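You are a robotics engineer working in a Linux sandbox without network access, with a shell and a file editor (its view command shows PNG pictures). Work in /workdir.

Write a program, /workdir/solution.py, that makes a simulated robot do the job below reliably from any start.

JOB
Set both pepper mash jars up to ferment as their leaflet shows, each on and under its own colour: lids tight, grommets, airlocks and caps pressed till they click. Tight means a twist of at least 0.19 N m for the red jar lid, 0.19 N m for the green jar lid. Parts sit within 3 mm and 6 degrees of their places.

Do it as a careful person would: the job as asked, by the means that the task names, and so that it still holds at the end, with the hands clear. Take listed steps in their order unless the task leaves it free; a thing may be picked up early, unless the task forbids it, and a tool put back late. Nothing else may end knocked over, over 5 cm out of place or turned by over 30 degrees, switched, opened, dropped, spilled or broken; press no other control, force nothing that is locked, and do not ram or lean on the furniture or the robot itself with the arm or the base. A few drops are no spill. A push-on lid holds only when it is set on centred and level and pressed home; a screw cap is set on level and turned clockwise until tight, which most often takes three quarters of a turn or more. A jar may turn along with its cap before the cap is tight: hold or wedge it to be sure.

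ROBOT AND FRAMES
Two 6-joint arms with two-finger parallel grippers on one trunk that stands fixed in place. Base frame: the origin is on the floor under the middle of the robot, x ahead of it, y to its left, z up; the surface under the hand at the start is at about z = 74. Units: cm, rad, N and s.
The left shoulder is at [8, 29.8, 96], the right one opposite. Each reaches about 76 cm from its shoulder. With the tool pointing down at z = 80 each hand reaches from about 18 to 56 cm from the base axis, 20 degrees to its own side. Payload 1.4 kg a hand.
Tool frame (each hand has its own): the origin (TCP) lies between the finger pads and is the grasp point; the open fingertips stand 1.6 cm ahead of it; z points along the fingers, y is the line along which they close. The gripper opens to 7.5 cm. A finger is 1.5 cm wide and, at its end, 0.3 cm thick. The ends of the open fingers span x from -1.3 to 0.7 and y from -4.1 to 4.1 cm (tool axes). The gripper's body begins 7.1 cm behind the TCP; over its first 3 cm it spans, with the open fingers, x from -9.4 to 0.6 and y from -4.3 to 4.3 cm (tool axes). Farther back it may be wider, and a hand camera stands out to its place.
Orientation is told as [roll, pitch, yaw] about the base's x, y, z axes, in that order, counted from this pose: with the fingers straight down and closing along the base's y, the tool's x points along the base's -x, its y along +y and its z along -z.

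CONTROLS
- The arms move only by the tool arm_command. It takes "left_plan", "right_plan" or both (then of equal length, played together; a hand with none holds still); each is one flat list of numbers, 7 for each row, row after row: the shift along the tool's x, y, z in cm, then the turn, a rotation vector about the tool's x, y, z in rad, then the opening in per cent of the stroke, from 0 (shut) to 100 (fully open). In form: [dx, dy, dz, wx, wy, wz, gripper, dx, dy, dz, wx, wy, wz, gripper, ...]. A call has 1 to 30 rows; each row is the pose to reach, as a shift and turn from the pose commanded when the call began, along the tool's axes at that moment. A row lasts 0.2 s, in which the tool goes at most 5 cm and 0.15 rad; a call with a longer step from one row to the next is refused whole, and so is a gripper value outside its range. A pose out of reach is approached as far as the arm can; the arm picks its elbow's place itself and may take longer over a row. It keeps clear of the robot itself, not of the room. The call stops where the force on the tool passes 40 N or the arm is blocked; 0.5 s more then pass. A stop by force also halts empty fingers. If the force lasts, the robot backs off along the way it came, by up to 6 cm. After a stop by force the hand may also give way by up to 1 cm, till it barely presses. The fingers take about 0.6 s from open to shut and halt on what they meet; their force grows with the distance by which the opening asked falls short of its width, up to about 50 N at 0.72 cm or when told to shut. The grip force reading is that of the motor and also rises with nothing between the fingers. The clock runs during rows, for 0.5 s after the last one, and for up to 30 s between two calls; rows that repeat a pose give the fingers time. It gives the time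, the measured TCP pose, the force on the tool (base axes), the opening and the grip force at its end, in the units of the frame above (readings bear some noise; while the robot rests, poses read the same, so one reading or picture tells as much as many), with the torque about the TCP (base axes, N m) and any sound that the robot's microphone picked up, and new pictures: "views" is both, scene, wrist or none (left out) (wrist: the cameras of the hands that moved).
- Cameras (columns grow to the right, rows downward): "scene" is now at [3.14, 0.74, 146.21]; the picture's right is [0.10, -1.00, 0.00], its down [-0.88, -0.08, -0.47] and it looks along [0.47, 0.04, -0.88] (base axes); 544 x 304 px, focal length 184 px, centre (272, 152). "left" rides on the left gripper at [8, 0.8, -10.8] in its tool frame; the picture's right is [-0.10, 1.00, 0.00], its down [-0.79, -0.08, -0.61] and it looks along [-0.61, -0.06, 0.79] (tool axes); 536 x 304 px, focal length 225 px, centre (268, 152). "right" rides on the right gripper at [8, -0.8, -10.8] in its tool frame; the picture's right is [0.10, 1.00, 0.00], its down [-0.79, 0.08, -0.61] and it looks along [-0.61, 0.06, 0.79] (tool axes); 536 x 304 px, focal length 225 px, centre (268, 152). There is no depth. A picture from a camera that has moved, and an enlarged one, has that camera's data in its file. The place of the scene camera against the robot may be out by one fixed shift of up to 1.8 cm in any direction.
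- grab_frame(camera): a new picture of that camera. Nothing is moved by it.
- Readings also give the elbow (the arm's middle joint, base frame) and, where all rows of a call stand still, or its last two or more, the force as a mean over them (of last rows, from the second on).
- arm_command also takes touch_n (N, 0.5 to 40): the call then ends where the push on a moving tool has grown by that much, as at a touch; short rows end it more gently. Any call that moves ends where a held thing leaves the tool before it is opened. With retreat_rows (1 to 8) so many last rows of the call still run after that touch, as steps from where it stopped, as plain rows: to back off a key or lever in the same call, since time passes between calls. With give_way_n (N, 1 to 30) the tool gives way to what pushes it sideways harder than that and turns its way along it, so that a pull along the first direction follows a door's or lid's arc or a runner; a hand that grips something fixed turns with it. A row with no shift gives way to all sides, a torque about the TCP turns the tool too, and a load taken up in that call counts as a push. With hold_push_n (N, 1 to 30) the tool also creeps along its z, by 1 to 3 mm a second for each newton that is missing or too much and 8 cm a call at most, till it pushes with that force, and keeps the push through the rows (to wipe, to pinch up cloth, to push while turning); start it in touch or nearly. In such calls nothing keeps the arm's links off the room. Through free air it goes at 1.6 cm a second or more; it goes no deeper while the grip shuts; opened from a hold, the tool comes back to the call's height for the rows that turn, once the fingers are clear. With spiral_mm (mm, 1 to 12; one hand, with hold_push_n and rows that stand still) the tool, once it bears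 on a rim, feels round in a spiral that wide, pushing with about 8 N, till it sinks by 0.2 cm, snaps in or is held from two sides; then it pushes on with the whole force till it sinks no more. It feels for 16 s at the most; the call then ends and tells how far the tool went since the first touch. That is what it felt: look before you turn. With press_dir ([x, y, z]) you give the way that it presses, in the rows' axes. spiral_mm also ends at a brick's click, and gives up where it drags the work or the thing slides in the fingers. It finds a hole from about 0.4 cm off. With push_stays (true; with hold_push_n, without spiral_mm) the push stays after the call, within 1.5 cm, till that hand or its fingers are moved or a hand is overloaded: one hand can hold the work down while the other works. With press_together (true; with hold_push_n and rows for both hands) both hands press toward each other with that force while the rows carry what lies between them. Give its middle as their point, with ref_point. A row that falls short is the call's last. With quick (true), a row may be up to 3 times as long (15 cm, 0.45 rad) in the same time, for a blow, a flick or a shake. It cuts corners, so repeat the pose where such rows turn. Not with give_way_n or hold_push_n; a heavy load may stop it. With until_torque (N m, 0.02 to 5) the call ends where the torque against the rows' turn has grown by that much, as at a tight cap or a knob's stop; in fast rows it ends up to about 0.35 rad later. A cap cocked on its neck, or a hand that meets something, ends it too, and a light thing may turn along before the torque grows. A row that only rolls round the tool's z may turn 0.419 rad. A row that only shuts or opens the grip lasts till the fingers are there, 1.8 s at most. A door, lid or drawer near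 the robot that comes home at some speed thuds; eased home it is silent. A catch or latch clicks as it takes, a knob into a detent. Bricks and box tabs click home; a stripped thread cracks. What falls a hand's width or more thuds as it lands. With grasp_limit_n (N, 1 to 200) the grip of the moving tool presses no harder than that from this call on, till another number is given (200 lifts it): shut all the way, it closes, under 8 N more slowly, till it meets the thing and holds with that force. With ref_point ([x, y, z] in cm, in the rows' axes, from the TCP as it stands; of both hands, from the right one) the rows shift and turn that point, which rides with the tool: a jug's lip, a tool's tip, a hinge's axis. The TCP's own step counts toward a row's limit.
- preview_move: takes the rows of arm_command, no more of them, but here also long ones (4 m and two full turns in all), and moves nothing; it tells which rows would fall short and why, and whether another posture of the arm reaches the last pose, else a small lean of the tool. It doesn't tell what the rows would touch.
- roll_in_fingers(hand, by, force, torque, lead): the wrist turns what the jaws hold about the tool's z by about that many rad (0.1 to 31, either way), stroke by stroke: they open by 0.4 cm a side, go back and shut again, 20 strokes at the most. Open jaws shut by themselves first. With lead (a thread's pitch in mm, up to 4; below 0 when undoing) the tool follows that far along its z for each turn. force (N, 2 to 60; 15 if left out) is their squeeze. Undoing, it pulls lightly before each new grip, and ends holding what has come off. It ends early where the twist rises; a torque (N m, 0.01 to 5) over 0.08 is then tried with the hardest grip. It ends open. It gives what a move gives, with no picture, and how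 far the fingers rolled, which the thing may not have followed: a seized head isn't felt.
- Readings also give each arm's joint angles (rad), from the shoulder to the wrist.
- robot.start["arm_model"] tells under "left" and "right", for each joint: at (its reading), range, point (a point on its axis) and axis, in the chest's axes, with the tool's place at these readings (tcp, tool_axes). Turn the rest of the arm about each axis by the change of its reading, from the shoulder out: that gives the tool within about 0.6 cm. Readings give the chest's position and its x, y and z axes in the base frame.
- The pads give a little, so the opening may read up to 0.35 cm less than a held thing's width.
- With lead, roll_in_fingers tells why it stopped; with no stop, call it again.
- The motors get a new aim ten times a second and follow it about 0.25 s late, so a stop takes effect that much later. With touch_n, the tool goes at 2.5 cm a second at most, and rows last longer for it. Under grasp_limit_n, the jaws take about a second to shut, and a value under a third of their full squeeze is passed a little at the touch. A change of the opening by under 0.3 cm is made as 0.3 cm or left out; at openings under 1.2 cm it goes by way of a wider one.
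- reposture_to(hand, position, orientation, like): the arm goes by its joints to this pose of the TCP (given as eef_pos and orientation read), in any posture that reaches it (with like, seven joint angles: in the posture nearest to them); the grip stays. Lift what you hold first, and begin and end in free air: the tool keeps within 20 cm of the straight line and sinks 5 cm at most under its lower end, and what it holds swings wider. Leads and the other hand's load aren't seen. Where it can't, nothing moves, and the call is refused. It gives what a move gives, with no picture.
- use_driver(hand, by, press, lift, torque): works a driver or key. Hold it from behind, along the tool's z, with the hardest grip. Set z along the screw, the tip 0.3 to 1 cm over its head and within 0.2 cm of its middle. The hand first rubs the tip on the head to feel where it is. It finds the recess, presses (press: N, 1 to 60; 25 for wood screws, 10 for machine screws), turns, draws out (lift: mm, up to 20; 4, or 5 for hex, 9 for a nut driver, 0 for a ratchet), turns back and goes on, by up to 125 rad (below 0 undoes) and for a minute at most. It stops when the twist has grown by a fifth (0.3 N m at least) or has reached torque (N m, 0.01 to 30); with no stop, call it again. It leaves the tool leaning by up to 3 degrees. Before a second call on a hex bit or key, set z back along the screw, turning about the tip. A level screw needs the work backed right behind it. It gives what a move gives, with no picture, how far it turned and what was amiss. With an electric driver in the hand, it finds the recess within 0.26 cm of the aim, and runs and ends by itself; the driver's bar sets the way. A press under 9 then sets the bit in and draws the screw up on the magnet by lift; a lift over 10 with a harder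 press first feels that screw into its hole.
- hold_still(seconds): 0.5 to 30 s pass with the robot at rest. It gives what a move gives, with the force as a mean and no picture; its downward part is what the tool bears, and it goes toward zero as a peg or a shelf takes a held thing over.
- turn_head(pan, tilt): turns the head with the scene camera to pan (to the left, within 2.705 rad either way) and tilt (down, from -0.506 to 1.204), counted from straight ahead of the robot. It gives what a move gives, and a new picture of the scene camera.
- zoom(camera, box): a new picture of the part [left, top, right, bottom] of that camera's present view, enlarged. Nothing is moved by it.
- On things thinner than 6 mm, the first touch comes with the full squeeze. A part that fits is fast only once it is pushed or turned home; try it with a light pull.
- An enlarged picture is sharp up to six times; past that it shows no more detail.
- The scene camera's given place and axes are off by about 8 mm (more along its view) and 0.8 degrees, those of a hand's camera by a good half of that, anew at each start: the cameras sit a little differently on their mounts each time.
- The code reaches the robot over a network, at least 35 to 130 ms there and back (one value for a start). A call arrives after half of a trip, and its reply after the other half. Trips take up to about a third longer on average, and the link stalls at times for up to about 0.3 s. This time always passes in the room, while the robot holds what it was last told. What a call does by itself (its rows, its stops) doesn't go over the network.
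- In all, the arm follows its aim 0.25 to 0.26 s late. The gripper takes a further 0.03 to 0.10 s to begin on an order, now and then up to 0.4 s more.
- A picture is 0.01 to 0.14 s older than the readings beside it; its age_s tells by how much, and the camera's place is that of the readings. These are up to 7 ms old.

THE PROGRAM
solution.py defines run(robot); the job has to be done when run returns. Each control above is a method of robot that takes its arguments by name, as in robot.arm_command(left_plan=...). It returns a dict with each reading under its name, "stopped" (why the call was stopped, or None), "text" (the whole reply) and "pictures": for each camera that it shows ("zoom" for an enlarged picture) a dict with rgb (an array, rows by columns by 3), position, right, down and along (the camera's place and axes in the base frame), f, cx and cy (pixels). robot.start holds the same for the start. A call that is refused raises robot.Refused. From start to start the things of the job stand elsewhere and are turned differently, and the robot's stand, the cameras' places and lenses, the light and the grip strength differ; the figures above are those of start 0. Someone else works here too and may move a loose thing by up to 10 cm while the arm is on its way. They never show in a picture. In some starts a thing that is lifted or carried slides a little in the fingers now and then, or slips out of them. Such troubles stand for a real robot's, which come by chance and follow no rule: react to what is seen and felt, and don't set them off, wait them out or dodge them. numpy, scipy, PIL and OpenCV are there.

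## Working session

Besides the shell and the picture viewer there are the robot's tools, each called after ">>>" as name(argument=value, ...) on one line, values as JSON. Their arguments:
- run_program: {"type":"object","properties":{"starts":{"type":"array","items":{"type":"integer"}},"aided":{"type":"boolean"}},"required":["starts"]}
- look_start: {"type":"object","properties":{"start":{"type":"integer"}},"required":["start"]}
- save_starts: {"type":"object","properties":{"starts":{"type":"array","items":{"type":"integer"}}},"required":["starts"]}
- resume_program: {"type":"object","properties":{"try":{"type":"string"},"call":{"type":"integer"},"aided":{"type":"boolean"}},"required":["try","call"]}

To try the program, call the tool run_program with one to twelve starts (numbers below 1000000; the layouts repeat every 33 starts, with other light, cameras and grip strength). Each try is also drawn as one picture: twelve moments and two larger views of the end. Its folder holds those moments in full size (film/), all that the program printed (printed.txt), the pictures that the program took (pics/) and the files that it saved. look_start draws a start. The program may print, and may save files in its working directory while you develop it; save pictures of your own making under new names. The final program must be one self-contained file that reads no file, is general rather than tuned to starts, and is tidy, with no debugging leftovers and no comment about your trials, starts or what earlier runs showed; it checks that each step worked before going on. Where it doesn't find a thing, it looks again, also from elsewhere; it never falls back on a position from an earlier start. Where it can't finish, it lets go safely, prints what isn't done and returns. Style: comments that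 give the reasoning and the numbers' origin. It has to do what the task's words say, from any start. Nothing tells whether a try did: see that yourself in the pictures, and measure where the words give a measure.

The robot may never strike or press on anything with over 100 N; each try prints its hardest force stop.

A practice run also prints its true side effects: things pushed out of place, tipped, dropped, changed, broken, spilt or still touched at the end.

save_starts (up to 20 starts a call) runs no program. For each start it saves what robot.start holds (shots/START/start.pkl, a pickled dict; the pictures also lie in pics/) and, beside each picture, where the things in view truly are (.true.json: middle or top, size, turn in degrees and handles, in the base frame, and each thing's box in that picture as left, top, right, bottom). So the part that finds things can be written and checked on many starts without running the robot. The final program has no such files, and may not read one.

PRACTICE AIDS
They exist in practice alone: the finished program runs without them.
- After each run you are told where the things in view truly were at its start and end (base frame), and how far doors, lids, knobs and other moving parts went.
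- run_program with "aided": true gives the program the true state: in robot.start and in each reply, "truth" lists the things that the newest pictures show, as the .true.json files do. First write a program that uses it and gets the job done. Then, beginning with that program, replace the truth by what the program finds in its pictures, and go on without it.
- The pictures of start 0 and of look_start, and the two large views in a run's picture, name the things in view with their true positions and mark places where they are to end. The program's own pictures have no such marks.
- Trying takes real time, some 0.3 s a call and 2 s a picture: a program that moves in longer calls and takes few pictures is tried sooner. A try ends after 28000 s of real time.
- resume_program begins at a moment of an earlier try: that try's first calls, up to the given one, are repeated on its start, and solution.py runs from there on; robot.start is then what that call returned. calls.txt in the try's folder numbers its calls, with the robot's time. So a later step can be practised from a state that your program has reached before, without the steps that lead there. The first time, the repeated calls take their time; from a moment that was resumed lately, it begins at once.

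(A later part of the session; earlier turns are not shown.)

```bash
cd /workdir; ls; wc -l src/*.py; cat final.sh ex.sh; cat tmp/e9.py tmp/e10.py
```

```text
base0.py
bp.py
dev.py
ex.sh
final.sh
kin.py
kin0.py
lay.py
mk.sh
mock.py
mont.py
old
ov.py
pics
plot.py
py
rect.py
runs
shots
solution.py
src
start0
tmp
    13 src/a_head.py
   142 src/b_kin.py
   117 src/c_shapes.py
   134 src/d_belief.py
   309 src/e_vision.py
   163 src/f_survey.py
   264 src/g_hand.py
   318 src/h_bench.py
   173 src/i_grips.py
   244 src/j_job.py
   344 src/k_fit.py
    74 src/l_run.py
  2295 total
#!/bin/sh
# builds the clean program
cat src/*.py | grep -v 'plan_move.last' > solution.py
cat dev.py $1 | grep -v "^from mont" > solution.py
import traceback
def wrapm(cls,name,after):
    f=getattr(cls,name)
    def g(s,*a,**k):
        c=SPY[0].calls;r=f(s,*a,**k);after(s,r,SPY[0].calls-c,*a);return r
    setattr(cls,name,g)
def rep(tag,w,m=None):
    seat,hand=w.seat,w.hand;part=seat.part
    d=(inverse(seat.at(0))@part.pose);e=part.middle-seat.at(0)[:3,3];tp,th=truth_of(part),truth_of(seat.host);s=''
    if tp and th and m is not None:
        o=carry(frame(turn(2,np.radians(th['yaw']))),seat.centre[:3,3]);s='| true %s z %.2f tilt %s/%s'%((np.array(tp['centre'])-th['centre']-o)[:2],tp['foot_top_z'][0]-th['foot_top_z'][0],tp['tilt'],th['tilt'])
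        if part.kind=='lid': s+=' yaw %d %d'%(tp['yaw'],th['yaw'])
    log('  %s t%.0f est %s z %.2f tilt %.1f %s'%(tag,SPY[0].clock,e[:2],d[2,3] if not hand.held and m is not None else w.height,seat.miss()[2],s),'' if m is None else '#%d met %.2f %.2f'%(NV[0],m.get(part,-1),m.get(seat.host,-1)))
W=[None];TWIST=[0]
def lean_of(h): return np.degrees(np.arccos(-h[2,2]))
wrapm(Fitting,'__init__',lambda s,r,c,*a:(W.__setitem__(0,s),log('==',s.seat.colour,s.seat.kind,'t%.0f'%SPY[0].clock,'call',SPY[0].calls)))
wrapm(Fitting,'choose_spin',lambda s,r,c,*a:log('  at seat',s.hand.name,'lean %.0f'%lean_of(s.hold),'gap',s.hand.gap,'stroke %.0f'%np.degrees(s.stroke),'r %.0f'%np.linalg.norm(s.seat.at(0)[:2,3]-YAW_AXIS[:2]*[1,s.hand.side])))
wrapm(Fitting,'look',lambda s,r,c,*a:rep('look',s,r))
wrapm(Hand,'sink',lambda s,r,c,*a:W[0] and W[0].hand is s and W[0].seat.part and rep('sunk(aim %d, %d) %s'%(AIM[0],c,r),W[0]))
AIM=[0];wrapm(Hand,'take_aim',lambda s,r,c,*a:AIM.__setitem__(0,c))
wrapm(Fitting,'push',lambda s,r,c,*a:log('    push',a[0],'z %.2f'%s.height))
TW=[];wrapm(Fitting,'twist',lambda s,r,c,*a:TW.append(r) if not TW or TW[-1]!=r else 0)
_rel=Fitting.release
def rel(s):
    if TW: log('    twist',' '.join('%d'%(100*x) for x in TW),'z %.2f'%s.height);TW.clear()
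    if s.seat.kind=='weight':
        s.bench.robot.grab_frame(camera=s.hand.name);rep('before release',s,{})
    _rel(s)
Fitting.release=rel
_pick=pick_up
def pick_up(bench,hand,part,grip,hold):
    log('  pick',part.name,part.middle,hand.name,np.array(plan_move.last),'#%d'%NV[0])
    if part.kind=='jar' and TWIST[0]: hold=spun(np.eye(4),np.radians(TWIST[0]))@hold;TWIST[0]*=-1
    _pick(bench,hand,part,grip,hold)
    t=truth_of(part)
    if part.kind=='jar' and t: log('    jar yaw-hand lifted: est %.1f true %.1f'%(wrap(yaw_of(part.pose[:,0])-yaw_of(hand.pose[:,1]),90),wrap(t['yaw']-yaw_of(hand.pose[:,1]),90)))
    log('    picked gap',hand.gap,'hold err',offset_from(inverse(part.local),hold,PINCH)*[1,1,1,57,57,57],'t%.0f'%SPY[0].clock)
_co=close_on
def yaw_of(R): return np.degrees(np.arctan2(R[1],R[0]))
def close_on(hand,part,grip):
    t=truth_of(part)
    if part.kind=='jar' and t: log('    jar yaw-hand: est %.1f true %.1f'%(wrap(yaw_of(part.pose[:,0])-yaw_of(hand.pose[:,1]),90),wrap(t['yaw']-yaw_of(hand.pose[:,1]),90)))
    _co(hand,part,grip)
_fs=follow_slide
def follow_slide(views,part):
    a=part.local;r=_fs(views,part)
    if r: log('    SLID #%d'%(NV[0]+1),offset_from(part.local,a,PINCH)*[1,1,1,57,57,57])
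    return r
_see=see;LOOKS=[0];_look=Bench.look
def look_(s,*a,**k):
    LOOKS[0]+=1;ONCE[0]=1
    try: return _look(s,*a,**k)
    finally: ONCE[0]=0
Bench.look=look_
def see(bench,hand,*things,**k):
    n=LOOKS[0];m=_see(bench,hand,*things,**k)
    if LOOKS[0]>n+1: log('    second look #%d'%NV[0],[round(float(m.get(t,-1)),2) for t in things])
    return m
_fp=fit_part
def fit_part(b,seat):
    try: _fp(b,seat)
    except (Trouble,Overload) as e:
        log('TROUBLE',e,'#%d'%NV[0],'call',SPY[0].calls,[f.name for f in traceback.extract_tb(e.__traceback__) if f.name!='g'][2:]);raise
wrapm(Bench,'survey',lambda s,r,c,*a:log('survey #%d t%.0f missing'%(NV[0],SPY[0].clock),[p.name for p in s.parts if p not in s.known]))
def tb(s,r,c,*a): log('bearings #%d'%NV[0],'table',s.table.pose[:2,3],'stand err',[(p.middle-truth_of(p)['centre'])[:2] for p in s.known if p.kind=='stand' and truth_of(p)],[np.degrees(h.error[:6]).round(1) for h in s.hands])
wrapm(Bench,'look_round',tb)
_run=run
def run(robot):
    try: _run(Spy(robot));log('END t%.0f'%SPY[0].clock)
    except Exception: log('CRASH',traceback.format_exc())
_sa=set_aside
def set_aside(bench,part):
    log('== aside',part.name,'t%.0f'%SPY[0].clock,'call',SPY[0].calls)
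    try: _sa(bench,part)
    except (Trouble,Overload) as e: log('TROUBLE',e,'#%d'%NV[0]);raise
def shows(s,hand,jar):
    r=_sm(s,hand,jar)
    if not r: log('    NO MASH #%d'%NV[0],jar.middle,truth_of(jar) and truth_of(jar)['centre'])
    return r
_sm=Bench.shows_mash;Bench.shows_mash=shows
_dn=draw_nearer
def draw_nearer(bench,part):
    log('== draw',part.name,part.middle,truth_of(part),'call',SPY[0].calls,'#%d'%NV[0])
    _dn(bench,part)
    log('   drawn',part.middle,truth_of(part),'call',SPY[0].calls,'#%d'%NV[0],[h.angles for h in bench.hands])
_so=Fitting.set_on
def so(s):
    _so(s);log('  set on')
Fitting.set_on=so
_lg=let_go
def let_go(hand,*a,**k):
    w=W[0]
    if w and hand.held is w.seat.part and hand.held.kind=='lid' and not w.seat.fast: hand.robot.grab_frame(camera=hand.name);rep('lid held',w,{})
    _lg(hand,*a,**k)
# trace the weight through the lid step
LAST=[None]
_send2=Hand.send
def send2(s,aims,**o):
    try: return _send2(s,aims,**o)
    finally:
        w=W[0]
        if w and w.seat.kind=='lid' and w.hand is s and np.linalg.norm(s.pose[:3,3]-w.seat.host.middle)<9:
            s.robot.grab_frame(camera='scene');j=truth_of(w.seat.host)
            t=[t for t in SPY[0].now if 'weight' in t['name'] and np.hypot(*(np.array(t['centre'])-j['centre'])[:2])<1]
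            st=[t for t in SPY[0].now if t['name']=='jar stand'][0]
            x=(j['centre'],j['yaw'],j['tilt'],t and t[0]['centre'],t and t[0]['yaw'],st['centre'][:2],st['yaw'])
            who=[f.name for f in traceback.extract_stack()[:-1] if f.name not in('g','move','send','send2','rel')][-3:]
            log('   W' if x!=LAST[0] else '   w',SPY[0].calls,who,*x,'F',s.force.round(0));LAST[0]=x
Hand.send=send2
STEPS[3:]=[]
```

```bash
cd /workdir; cat src/k_fit.py
```

```text
# ---------------------------------------------------------------------------
# Fitting a part
# ---------------------------------------------------------------------------

# The leaflet's steps: the part, what it goes on, and heights of its bottom over that thing's
# bottom, measured in pictures: where it first can touch, under which it surely has gone in,
# to which it is lowered, and where it is home.
STEPS = [("jar", "stand", 3.15, 2.65, 1.1, 1.2), ("weight", "jar", 9.15, 8.65, 6.1, 5.9),
         ("lid", "jar", 9.15, 8.8, 8.6, 7.8), ("grommet", "lid", 1.73, 1.55, 1.25, 1.31),
         ("airlock", "grommet", 1.5, 0.9, -0.2, -0.15), ("bell", "airlock", 6.7, 6.2, 5.2, 3.1),
         ("cap", "airlock", 6.7, 6.35, 5.9, 5.85)]
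# For parts that are sunk into a mouth: how far from its axis the outline of the opened fingers
# may be, and how far over its rim the rest of them is to stay.
BORE = {"weight": (2.2, 0.0), "bell": (1.3, 0.7)}
PLAY = {"jar": 0.1, "weight": 0.5, "bell": 0.15}  # how far a part that is home can be off its seat's axis
# Where a part is tried in turn, in cm from where the pictures put its seat. A jar is also turned,
# since pictures tell its turn to 2 degrees or so and its pocket allows no more.
PECKS = [(0, 0)] * 2 + [(r * np.cos(2.4 * i), r * np.sin(2.4 * i)) for i, r in enumerate(np.linspace(0.1, 0.3, 11))]
JAR_PECKS = [(0, 0)] * 4 + PECKS[:-4]
JAR_TURNS = np.radians([0, 3.5, -3.5, 0, 7, -7, 0, 2.5, -2.5, 0, 2.5, -2.5, 0])
LET_SINK = 0.45  # how far the fingers open in a mouth
ON_THREAD = 8.42  # the height of a lid that lies loose on its jar
FINGERTIPS = Grip(1.3, 0, 1.52)  # on a grommet or a cap; this far apart they stand beside the grommet's hole
PUSHES = (8, 17, 22, 27, 32)  # N; the fits click at 20 N at the most
# The twist is read from the motors. A lid that runs free reads 0.08 to 0.2 N m, mostly friction
# of the joints, so a reading that has grown by 0.3 N m is well over the 0.19 N m that are asked for.
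FREE_TWIST, RISE, TIGHT = 0.14, 0.11, 0.3


class Seat:
    """The place of one part."""

    def __init__(self, colour, under, kind, mouth, inside, release, home):
        self.colour, self.under, self.kind = colour, under, kind
        self.mouth, self.inside, self.release, self.home = mouth, inside, release, home
        self.centre = shift(POCKET_X * (1 if colour == "green" else -1), POCKET_Y) if kind == "jar" else np.eye(4)
        self.part, self.failures = None, 0
        self.fast = self.done = False  # fast: the part has clicked in or is on its thread

    @property
    def host(self):
        return self.under.part if isinstance(self.under, Seat) else self.under

    def at(self, height):
        return self.host.pose @ self.centre @ frame(p=np.multiply.outer(height, UP))

    def miss(self):
        """The part's distance from the seat's axis, its height in the host, and its tilt in degrees."""
        pose = inverse(self.at(0)) @ self.part.pose
        return np.hypot(*pose[:2, 3]), pose[2, 3], np.degrees(np.arccos(min(pose[2, 2], 1.0)))

    def has_taken(self):
        """Whether the part is far enough in to be left there."""
        off, height, tilt = self.miss()
        return self.fast or (off < 0.35 + PLAY.get(self.kind, 0) and height < self.inside + 0.15 and tilt < 12)

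    def is_home(self):
        """A part that is down in its seat is upright and centred by it, so its height tells most."""
        off, height, tilt = self.miss()
        return abs(height - self.home) < (0.4 if self.kind == "lid" else 0.6) and off < 0.7 and tilt < 10

    def settle(self, height, doubt=0.02):
        """A part that is in stands upright on the seat's axis, more exactly than a picture can tell."""
        own, play = inverse(self.at(0)) @ self.part.pose, PLAY.get(self.kind, 0.01)
        yaw = np.arctan2(own[1, 0], own[0, 0])
        if self.kind == "jar":  # square to its pocket
            yaw, own[:2, 3] = yaw - wrap(yaw, np.pi / 2), 0.6 * own[:2, 3]
        own = frame(turn(2, yaw), np.r_[np.clip(own[:2, 3], -play, play), height])
        self.part.put(self.host, self.at(0) @ own, spread(0.6 * min(play, 0.15), doubt, 0.05, 1.0))


class Fitting:
    """One hand at work at a seat."""

    def __init__(self, bench, seat):
        self.bench, self.seat, self.stack = bench, seat, bench.stack(seat.host)
        self.hand = self.hold = None  # the tool's pose in the part's frame
        self.spin = self.stroke = 0.0
        self.jar = seat
        while self.jar.kind != "jar":
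            self.jar = self.jar.under

    def tool(self, height, turned=0.0):
        """The tool's pose with the part at that height, and turned clockwise by so much."""
        return spun(self.seat.at(height), self.spin - turned) @ self.hold

    @property
    def bottom(self):
        return inverse(self.hold)[:3, 3]

    @property
    def height(self):
        return carry(inverse(self.seat.at(0)) @ self.hand.pose, self.bottom)[2]

    def look(self, wide=False):
        part = self.seat.part
        met = see(self.bench, self.hand, part, self.seat.host, wide=wide)
        if self.hand.held:
            self.hold = inverse(part.local)
        return met

    def shaken(self):
        """After a touch, the part may have slid in the fingers, the jar in its pocket and the stand on the table."""
        self.bench.belief.loosen(self.stack[0], spread(0.04, 0, 0, 0.3))
        if self.hand.held:
            self.bench.belief.loosen(self.seat.part, SLIDE / 2)
        if self.jar.done:
            self.jar.settle(self.jar.home)

    def choose_spin(self, opening):
        seat = self.seat
        spins = np.arange(4) * np.pi / 2 if seat.kind == "jar" else SPINS
        score = np.minimum(*[ease(self.bench, self.hand, spun(seat.at(height), spins) @ self.hold, opening, self.stack + [seat.part])
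                             for height in (seat.release, seat.mouth + 1.5)])
        if seat.kind == "lid":  # as long a stroke as the arm makes with ease
            strokes = np.minimum.accumulate([np.roll(score, steps) for steps in range(19)])
            steps = max(np.count_nonzero(strokes.max(1) > 0.45) - 1, 4)
            score, self.stroke = strokes[steps], steps * SPINS[1]
        if score.max() <= 0:
            raise Trouble(f"the hand can't get at the place of the {seat.part.name}")
        self.spin = spins[np.argmax(score)]

    def lowest(self):
        """How low the part can be taken. The fingers must keep off the rim of a mouth, also as they open."""
        seat = self.seat
        if seat.kind not in BORE:
            return seat.release
        slices = finger_points(self.hand.grasp.width + LET_SINK)
        fingers = carry(self.hold, np.linspace(slices[:, :-1], slices[:, 1:], 8).reshape(-1, 3))
        radius, over = BORE[seat.kind]
        return max(seat.release, seat.mouth + over - fingers[np.hypot(*fingers[:, :2].T) > radius, 2].min())

    def take_aim(self, height, over, aside=(0, 0), within=0.05):
        """Hovers over the height till a picture shows that nothing is left to correct."""
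        for _ in range(3):
            self.look()
            if not self.hand.take_aim(shift(*aside) @ self.tool(height), self.bottom, over, within):
                break

    def bring(self):
        """Fetches the part and holds it over its seat."""
        bench, seat = self.bench, self.seat
        hand = self.hand = fetch(bench, seat)
        for either in bench.hands:
            either.sounds = ""
        seat.part, self.hold = hand.held, inverse(hand.held.local)
        self.choose_spin(hand.grasp.opening)
        bench.travel(hand, self.tool(seat.mouth + 1.6))
        self.shaken()
        bench.belief.loosen(seat.part, SLIDE)
        self.look(wide=True)

    def lower(self):
        """Lowers the part into the mouth. If it stays on the rim, it is lifted and aimed anew."""
        hand, seat = self.hand, self.seat
        for aside, self.spin in zip(JAR_PECKS if seat.kind == "jar" else PECKS, self.spin + JAR_TURNS * (seat.kind == "jar")):
            hand.glide(self.tool(seat.mouth + 0.6), speed=3)
            self.take_aim(seat.mouth, 0.6, aside, 0.05 if seat.kind in ("grommet", "jar") else 0.07)
            hand.sink(self.bottom, seat.at(max(seat.inside - 0.4, seat.release))[2, 3], within=0.12)
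            if seat.kind == "airlock":  # its stem is a tight fit all the way
                self.push(PUSHES[0])
            if self.height < seat.inside:
                break
            self.shaken()
        else:
            if seat.kind != "grommet":  # which finds its hole from this near once it is free
                raise Trouble(f"the {seat.part.name} doesn't go in")
        hand.load = 0.0
        if seat.kind == "weight":  # with 6 mm of play only the aim centres it, and a fall of over 5 mm bounces it aside
            self.centre(self.lowest())
        elif self.height > self.lowest() + 0.2 and seat.kind != "airlock":
            hand.glide(self.tool(self.lowest()), speed=1.5)

    def centre(self, goal):
        """Holds the part on the seat's axis, no higher than the goal."""
        hand, seat = self.hand, self.seat
        for attempt in range(12):
            if attempt % 4:
                hand.trim(self.bottom, seat.at(goal)[:3, 3])
            else:
                hand.glide(self.tool(goal + 0.15), speed=1.5)
            self.look()
            off, height, _ = seat.miss()
            if off < 0.06 + 0.01 * attempt and height < goal + 0.12 + 0.02 * attempt:
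                return
            if attempt % 4 == 3:  # it may be rubbing on the glass, so it comes down anew
                hand.glide(self.tool(height + 0.7), speed=1.5)
        hand.glide(self.tool(seat.mouth + 0.6), speed=1.5)
        raise Trouble(f"the {seat.part.name} doesn't come to the middle")

    def set_on(self):
        """Lets the lid slip over the neck from just above the rim, and takes hold of it again.

        It centres itself from 2 mm off. A held lid would drag the jar to and fro in its pocket,
        which shakes the weight out of the middle.
        """
        hand, seat, belief = self.hand, self.seat, self.bench.belief
        for _ in range(3):
            self.centre(seat.mouth + 0.5)
            let_go(hand, seat.host, np.zeros(6), by=2)
            seat.settle(ON_THREAD, doubt=0.3)
            belief.loosen(seat.part, spread(0.1, 0, 3, 0))
            self.shaken()
            met = self.bench.look(hand, seat.part, seat.host)
            level = met.get(seat.part, 1.0) > 0.5 and abs(seat.miss()[1] - ON_THREAD) < 0.4
            seat.settle(ON_THREAD, doubt=0.1)
            hand.follow(hand.reach(self.tool(np.linspace(self.height, ON_THREAD, 3)))[0])
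            self.take_hold()
            if level:
                return
            hand.glide(self.tool(seat.mouth + 1.6), speed=2)
            self.shaken()
            belief.loosen(seat.part, 2 * SLIDE)
            self.look(wide=True)
        raise Trouble(f"the {seat.part.name} doesn't sit level")

    def return_to(self, grip, opening):
        """Brings empty fingers to where they hold or press the part in the seat."""
        bench, seat = self.bench, self.seat
        score = np.array([seat_ease(bench, hand, grip, seat) * (1 + 0.5 * (hand is self.hand)) for hand in bench.hands])
        side, lean, _ = np.unravel_index(np.argmax(score), score.shape)
        hand = self.hand = bench.hands[side]
        self.hold, hand.opening = grip.holds[lean], opening
        self.choose_spin(opening)
        bench.make_way(hand)
        bench.travel(hand, self.tool(seat.miss()[1] + 1.1))
        self.look(wide=True)
        height = seat.miss()[1]
        hand.take_aim(self.tool(height), self.bottom, 0.8, within=0.08)
        hand.sink(self.bottom, seat.at(height)[2, 3], within=0.15)

    def take_hold(self):
        """Shuts the fingers on the part in the seat, which is round, so its turn can be set at will."""
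        part = self.seat.part
        part.pose = spun(frame(self.seat.at(0)[:3, :3], part.pose[:3, 3]), self.spin)
        close_on(self.hand, part, STANDING[part.kind][0])
        self.hold = inverse(part.local)

    def push(self, force):
        """Presses down and lets up in one call, since a call that ends pressed counts as blocked."""
        share = np.array([0.2, 0.4, 0.6, 0.8, 1, 1, 1, 1, 0.75, 0.5, 0.25, 0])
        start = self.height
        heights = start + (min(start, self.seat.home) - 0.15 - start) * np.maximum.accumulate(share)
        try:
            self.hand.follow(self.hand.reach(self.tool(heights))[0], push=force * share, at=self.bottom)
        except Overload:
            pass  # the arm has given all that it can in this posture
        self.shaken()

    def press_home(self):
        for force in PUSHES:
            self.push(force)
            self.seat.fast |= any("snap" in hand.sounds for hand in self.bench.hands)
            if self.seat.fast:
                return
        raise Trouble(f"the {self.seat.part.name} hasn't clicked")

    def twist(self):
        hand = self.hand
        return (hand.moment + np.cross(hand.pose[:3, 3] - self.seat.part.middle, hand.force) / 100)[2]

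    def screw(self):
        """Turns the lid in small steps till it is tight. The pocket holds the square jar,
        and a push of 8 N keeps the lid on its thread and the stand on the table."""
        hand, hold = self.hand, self.hold
        turned, strained, free = 0.0, 0.0, [FREE_TWIST] * 3
        self.seat.fast = True
        hand.follow(np.tile(hand.angles, (4, 1)), push=np.array([1.5, 3, 4.5, 6]), at=self.bottom)  # a jolt would shift the weight
        while len(free) < 130:  # three turns
            if turned > self.stroke - 0.03:
                self.release()
                self.look()
                self.hold, back = hold, np.linspace(turned, 0, int(turned / 0.13) + 2)
                hand.follow(hand.reach(self.tool(self.seat.miss()[1], back))[0])
                self.take_hold()
                turned = 0.0
            step = min(0.05 if strained else 0.14, self.stroke - turned)
            hand.follow(hand.reach(self.tool(self.height, turned + step * np.array([0.5, 1.0])))[0], push=8, at=self.bottom)
            turned += step
            rise = self.twist() - np.median(free)
            if rise < RISE:
                free.append(self.twist())
            strained = strained + step if rise > RISE or (strained and turned < 0.2) else 0.0
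            # If the twist stays up without growing, the stand has begun to slide round.
            if rise > TIGHT or (strained > 0.5 and rise > 0.2):
                return
            if strained > 0.8:
                break
        raise Trouble(f"the {self.seat.part.name} doesn't get tight")

    def release(self):
        hand, seat = self.hand, self.seat
        if seat.kind == "lid":
            hand.follow(np.tile(hand.angles, (2, 1)), push=np.array([4, 0]), at=self.bottom)
            let_go(hand, seat.host, np.zeros(6), by=2)
            seat.settle(seat.miss()[1], doubt=0.15)
            self.bench.belief.loosen(self.stack[0], spread(0.1, 0, 0, 1))
        elif seat.kind in BORE:  # the part sinks home by itself
            let_go(hand, seat.host, np.zeros(6), by=LET_SINK)
            seat.settle(seat.home, doubt=0.2)
            hand.glide(shift(z=2.5) @ hand.pose, speed=2.5)
        else:
            let_go(hand, seat.host, spread(0.08, 0.15, 2, 1))
        self.shaken()

    def check(self):
        seat = self.seat
        if self.hand:
            withdraw(self.hand)
            self.look()
        else:
            inspect(self.bench, seat.part)
        if not seat.is_home():
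            raise Trouble(f"the {seat.part.name} doesn't sit right")
        seat.settle(seat.miss()[1] if seat.kind in ("lid", "cap") else seat.home, doubt=0.04)
        seat.done = True


def fit_part(bench, seat):
    """Does one step of the leaflet for one jar, or finishes it after a try that broke off."""
    work, kind = Fitting(bench, seat), seat.kind
    if not (seat.part in bench.known and seat.has_taken()) or (kind in PLAY and not seat.is_home()):
        work.bring()
        if kind == "lid":
            work.set_on()
        else:
            work.lower()
    elif kind in ("lid", "airlock"):
        work.return_to(STANDING[kind][0], STANDING[kind][0].opening)
        work.take_hold()
    if kind == "lid":
        work.screw()
    elif kind == "airlock":
        work.press_home()
    if work.hand:
        work.release()
    if kind in ("grommet", "cap"):
        if work.hand:
            withdraw(work.hand)
        work.return_to(FINGERTIPS, FINGERTIPS.width)
        work.press_home()
    work.check()
```

```bash
cd /workdir; cat src/g_hand.py
```

```text
# ---------------------------------------------------------------------------
# A hand: where it truly is, and how to move it in spite of its soft joints
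# ---------------------------------------------------------------------------

# From the readings while stepping in free air and while pressing on the table: a joint is a
# spring (N m/rad) with friction (N m), which grows by a share of the torque that it bears.
STIFFNESS = np.array([80.0, 80.0, 80.0, 10.0, 10.0, 10.0])
FRICTION = np.array([0.28, 0.26, 0.28, 0.06, 0.055, 0.055])
FRICTION_SHARE = np.array([0.085, 0.085, 0.085, 0.04, 0.085, 0.085])
PULSE_GAIN = np.array([0.4, 0.7, 0.3, 0.1, 0.4, 0.4])  # how much more than a small step its pulse must be
# From pictures of known things: the true angles differ from the read ones by fixed offsets,
# by a slack that changes with the posture, by backlash at the base and by give at the wrist.
OFFSET, SLACK = np.radians([1.0, 1.7, 1.7, 1.7, 1.7, 2.0]), np.radians([0.1, 0.08, 0.1, 0.14, 0.14, 0.14])
BACKLASH, WRIST_GIVE = 0.003, 0.005
FULL_GAP = 7.5
# Rough weights: the link (see links()), how many joints carry it, its middle, and newtons.
WEIGHTS = [(0, 2, (0, 0, 13), 14.0), (1, 3, (0, 0, 12), 10.0), (2, 4, (0, 0, 4), 7.0), (4, 6, (-4.4, 0, -10.5), 11.0)]

# Slices through a finger: height along the tool, its two edges, and its thickness.
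FINGER = np.array([(1.55, -0.3, 0.65, 0.3), (0.8, -1.1, 0.72, 0.42), (0.0, -1.9, 0.8, 0.5), (-1.0, -2.6, 0.9, 0.65),
                   (-2.0, -3.3, 1.0, 1.05), (-3.2, -4.1, 1.15, 1.5), (-4.6, -6.0, 1.3, 2.05), (-6.0, -8.5, 1.4, 2.5)])


def finger_points(gap, grow=0.0):
    """Points on both fingers in the tool's frame: finger, slice, point, coordinate."""
    return np.array([[[(x, s * (gap / 2 + y), z + grow) for x in (far - grow, (far + near) / 2, near + grow)
                       for y in (-grow, thick + grow)] for z, far, near, thick in FINGER] for s in (-1, 1)])


def own_weight(q, side):
    """The torques (N m) with which the joints hold the arm up."""
    frames, screws, total = links(q, side), jacobian(q, side), 0.0
    for link, joints, middle, weight in WEIGHTS:
        lever = np.cross((frames[link] @ np.r_[middle, 1.0])[..., :3], UP)
        total = total + weight * (np.arange(6) < joints) * (screws[..., 2, :] + (lever[..., None] * screws[..., 3:, :]).sum(-2)) / 100
    return total


class Trouble(Exception):
    """A step went wrong in a way that calls for a new look at the table."""


class Overload(Trouble):
    """The robot has stopped a move."""


class Hand:
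    def __init__(self, robot, belief, name):
        self.robot, self.belief, self.name, self.side = robot, belief, name, SIDE[name]
        self.error = np.zeros(12)  # offsets, then slack
        self.flank = 0.0  # the way the base joint last turned, -1 to 1
        self.held = self.grasp = self.taken = None  # the part, its grip, and the tool's pose on it at first
        self.load, self.opening = 0.0, FULL_GAP
        self.sounds, self.dropped = "", False
        self.take(robot.start)
        self.aim = self.read
        belief.enrol(self, np.r_[OFFSET, SLACK])
        self.picture = robot.start["pictures"][name]
        mount = inverse(self.read) @ camera_pose(self.picture)
        self.camera = Node(belief, self, self.pose @ mount, spread(0.45, 0.45, 0.4, 0.4))
        self.fingers = [Thing(self, kind, None, self.pose @ shift(y=side * FULL_GAP / 2), np.zeros(6))
                        for kind, side in (("left finger", 1), ("right finger", -1))]

    def take(self, reply):
        """The joint angles are read more finely than the tool's orientation, and its position more finely still."""
        self.gap = reply[self.name + "_finger_gap"]
        self.force, self.moment = np.array(reply[self.name + "_contact_force"]), np.array(reply[self.name + "_moment"])
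        q = np.delete(reply[self.name + "_joint angles"], 2)
        place = forward(q, self.side)[:3, 3]
        self.read_angles = q + 0.8 * np.linalg.pinv((about(place) @ jacobian(q, self.side))[:3], 0.1) @ (reply[self.name + "_eef_pos"] - place)
        self.read = forward(self.read_angles, self.side)
        self.nudge(np.zeros(12))

    def misreading(self, q, flank):
        """True less read joint angles."""
        sag = own_weight(q, self.side) * [0, 0, 0, -WRIST_GIVE, 0, 0]
        return self.error[:6] + self.error[6:] + sag - np.multiply.outer(flank, [BACKLASH, 0, 0, 0, 0, 0])

    def dead_band(self, q, effort=0.0):
        """How far each joint trails its aim."""
        return (FRICTION + FRICTION_SHARE * np.abs(own_weight(q, self.side) + effort)) / STIFFNESS

    def burden(self, q):
        return torques(q, self.side, carry(self.held.local, self.held.pivot), self.load * UP) if self.load else 0.0

    def nudge(self, step):
        self.error = self.error + step
        self.angles = self.read_angles + self.misreading(self.read_angles, self.flank)
        self.pose = forward(self.angles, self.side)
        self.screws = jacobian(self.angles, self.side)

    def slopes(self):
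        slopes = np.zeros((6, len(self.belief.covariance)))
        slopes[:, self.block] = np.c_[self.screws, self.screws]
        return slopes

    def distance(self, points):
        """How far points are from the arm's yaw axis."""
        return np.hypot(points[..., 0] - YAW_AXIS[0], points[..., 1] - self.side * YAW_AXIS[1])

    def bearing(self, point):
        return np.arctan2(point[1] - self.side * YAW_AXIS[1], point[0] - YAW_AXIS[0])

    def reach(self, poses):
        """True joint angles for true poses, and how far the joints keep from their limits (rad).

        A nearly straight elbow has little reach left, so there 9 cm of reach count as one rad.
        Folded past 2.8 rad, the arm meets itself.
        """
        q, margin = solve(poses, self.side)
        read = q - self.error[:6]
        room = np.minimum(read - JOINT_LOW, JOINT_HIGH - [0, 0, 0.25, 0, 0, 0] - read).min(-1)
        bend = np.minimum(q, read)[..., 2] - ELBOW_STRAIGHT
        reserve = (UPPER_ARM + FOREARM) * (1 - np.cos(bend / 2)) * np.sign(bend) / 9
        return q, np.where(q[..., 2] > ELBOW_STRAIGHT, np.minimum(room, reserve), margin - 0.2)

    def send(self, aims, **options):
        """Plays aims for the read joint angles, in as many rows as their steps need."""
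        aims = np.clip(np.r_[[solve(self.aim, self.side)[0]], aims], JOINT_LOW + [0.01, 0.01, 0.08, 0.01, 0.01, 0.01], JOINT_HIGH - 0.01)
        poses = forward(aims, self.side)
        steps = inverse(poses[:-1]) @ poses[1:]
        counts = np.maximum(np.linalg.norm(steps[:, :3, 3], axis=1) / 4.6, np.linalg.norm(rotvec(steps[:, :3, :3]), axis=1) / 0.135)
        poses = forward(np.concatenate([np.linspace(a, b, int(count) + 2)[1:]
                                        for a, b, count in zip(aims, aims[1:], counts)]), self.side)
        for part in np.array_split(poses, -(-len(poses) // 30)):
            rows = inverse(self.aim) @ part
            rows = np.c_[rows[:, :3, 3], rotvec(rows[:, :3, :3]), np.full(len(part), 100 * self.opening / FULL_GAP)]
            reply = self.robot.arm_command(**{self.name + "_plan": rows.ravel().tolist()}, **options)
            self.take(reply)
            self.sounds += str(reply.get("heard") or "")
            self.aim = part[-1]
            if reply["stopped"]:
                self.dropped |= "left the tool" in reply["stopped"]
                self.stay()
                raise Overload(reply["stopped"])

    def stay(self):
        """A stop leaves the robot with an aim that it doesn't tell, so it is given a known one."""
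        self.aim = self.read
        try:
            self.take(self.robot.reposture_to(
                hand=self.name, position=self.aim[:3, 3].tolist(), like=np.insert(self.read_angles, 2, 0).tolist(),
                orientation=Rotation.from_matrix(self.aim[:3, :3] @ TOOL_DOWN).as_euler("xyz").tolist()))
        except self.robot.Refused:
            pass  # the unknown aim is less than a centimetre from here

    def move(self, aims, steps):
        """Plays the aims, and books what the steps of the joints do to their backlash and slack."""
        start = self.read_angles[0]
        try:
            self.send(aims)
        finally:
            for step in steps[:, 0] + (self.read_angles[0] - start - steps[:, 0].sum()) / len(steps):
                self.flank = np.clip(self.flank + step / BACKLASH, -1, 1)
            keep = 0.95 * np.exp(-np.abs(steps).sum(0).max() / 0.3)
            self.error[6:] *= keep
            self.belief.loosen(self, np.r_[np.full(6, 1e-4), SLACK * np.sqrt(1 - keep ** 2)], np.repeat([1.0, keep], 6))
            self.nudge(np.zeros(12))

    def follow(self, path, push=0.0, at=(0.0, 0.0, 0.0)):
        """Goes through true joint angles, one set a row, leading each joint by its dead band.

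        Meanwhile a point of the tool is to push down with so many newtons.
        Just aiming lower would also push sideways, by half as much.
        """
        steps = np.diff(np.r_[[self.angles], path], axis=0)
        ways, flanks = [np.zeros(6)], [self.flank]
        for step in steps:
            ways.append(np.clip(ways[-1] + step / 0.002, -1, 1))
            flanks.append(np.clip(flanks[-1] + step[0] / 0.001, -1, 1))
        effort = torques(path, self.side, at, -np.multiply.outer(push, UP)) + self.burden(path)
        leads = self.dead_band(path, effort) * ways[1:]
        self.move(path - self.misreading(path, np.array(flanks[1:])) + leads + effort / STIFFNESS, steps)

    def jog(self, step):
        """Moves some joints a little and rests all of them in the middle of their dead bands.

        A short pulse lands within 3 mrad; a slow ramp sticks and slips, and scatters twice as far.
        """
        burden = self.burden(self.angles)
        rest = self.read_angles + step + burden / STIFFNESS
        pulse = np.sign(step) * (self.dead_band(self.angles, burden) + 0.002) + np.clip(PULSE_GAIN * step, -0.01, 0.01)
        self.move(np.array([rest + pulse, rest]), step[None])

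    def glide(self, *poses, speed=8.0):
        """Goes straight through the poses at so many cm/s, easing off at the end."""
        path, start = [], self.pose
        for pose in poses:
            step = offset_from(pose, start, np.zeros(3))
            rows = int(np.ceil(max(np.linalg.norm(step[:3]), 15 * np.linalg.norm(step[3:])) / (0.2 * speed) + 0.01))
            share = np.arange(1, rows + 1) / rows
            if pose is poses[-1]:
                share = np.sin(np.arange(1, rows + 2) / (rows + 1) * np.pi / 2)
            path.append(between(start, pose, share))
            start = pose
        self.follow(solve(np.concatenate(path), self.side)[0])

    def shoulder_step(self, angles, point, height):
        """The step of the shoulder alone that takes a point of the tool to the height."""
        step = np.zeros(6)
        for _ in range(2):
            place = carry(forward(angles + step, self.side), point)
            step[1] += (height - place[2]) / (about(place) @ jacobian(angles + step, self.side))[2, 1]
        return step

    def take_aim(self, goal, point, over, within=0.05):
        """Hovers so that sink() will land a point of the tool where the goal has it.

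        A move of all joints scatters by a millimetre, since the big ones stick and slip. So
        the wrist makes the last corrections, and then only the shoulder moves.
        Tells whether the hand had to move.
        """
        height = carry(goal, point)[2]
        scale = np.r_[within, within, 0.01, np.radians([1.2, 1.2, 0.8])]
        for attempt in range(10):
            landing = self.angles + self.shoulder_step(self.angles, point, height)
            miss = offset_from(goal, forward(landing, self.side), point) / scale
            if max(np.hypot(*miss[:2]) / (1 + attempt / 10), *np.abs(miss[3:]) / (1 + attempt / 3)) < 1:
                break
            slopes = about(carry(goal, point)) @ jacobian(landing, self.side) / scale[:, None]
            step = np.linalg.lstsq(slopes, miss, rcond=None)[0]
            step[np.abs(step) < [0.012, 0, 0.014, 0, 0, 0]] = 0
            free = [1, 3, 4, 5]
            step[free] += np.linalg.lstsq(slopes[:, free], miss - slopes @ step, rcond=None)[0]
            step[np.abs(step) < [0, 9, 0, 0.0013, 0.0013, 0.005]] = 0
            if abs(carry(forward(self.angles + step, self.side), point)[2] - height - over) > 0.5 * over:
                step += self.shoulder_step(self.angles + step, point, height + over)
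            self.jog(step)
        return attempt > 0

    def trim(self, point, place):
        """Takes a point of the tool to the place by the wrist, and by the shoulder if the height calls for it."""
        here, step = carry(self.pose, point), np.zeros(6)
        miss, slopes = place - here, (about(here) @ self.screws)[:3]
        step[3:5] = np.linalg.lstsq(slopes[:2, 3:5], miss[:2], rcond=0.2)[0]
        if abs(miss[2] - slopes[2] @ step) > 0.12:
            step[[1, 3, 4]] = np.linalg.lstsq(slopes[:, [1, 3, 4]], miss, rcond=0.05)[0]
        self.jog(np.where(np.abs(step) < 0.0013, 0, step))

    def sink(self, point, height, within=0.08, stride=0.9):
        """Takes a point of the tool up or down to the height by the shoulder alone.

        Tells whether it got there; on what is in the way it presses with about 2 N.
        """
        for _ in range(6):
            before = carry(self.pose, point)[2]
            if abs(height - before) < within:
                return True
            way = np.clip(height - before, -stride, stride)
            self.jog(self.shoulder_step(self.angles, point, before + way))
            if abs(way) > 0.3 and (carry(self.pose, point)[2] - before) / way < 0.25:
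                break
        return False

    def grip(self, opening, force=None):
        self.opening = float(np.clip(opening, 0, FULL_GAP))
        self.send(solve(self.aim, self.side)[0][None], **({"grasp_limit_n": force} if force else {}))

    def finger_hulls(self):
        """For each finger the corners of two convex pieces that enclose it."""
        fingers = carry(self.pose, finger_points(self.gap, 0.08 + 2 * self.camera.doubt(self)))
        return [[finger[part].reshape(-1, 3) for part in (slice(0, 4), slice(3, 8))] for finger in fingers]
```

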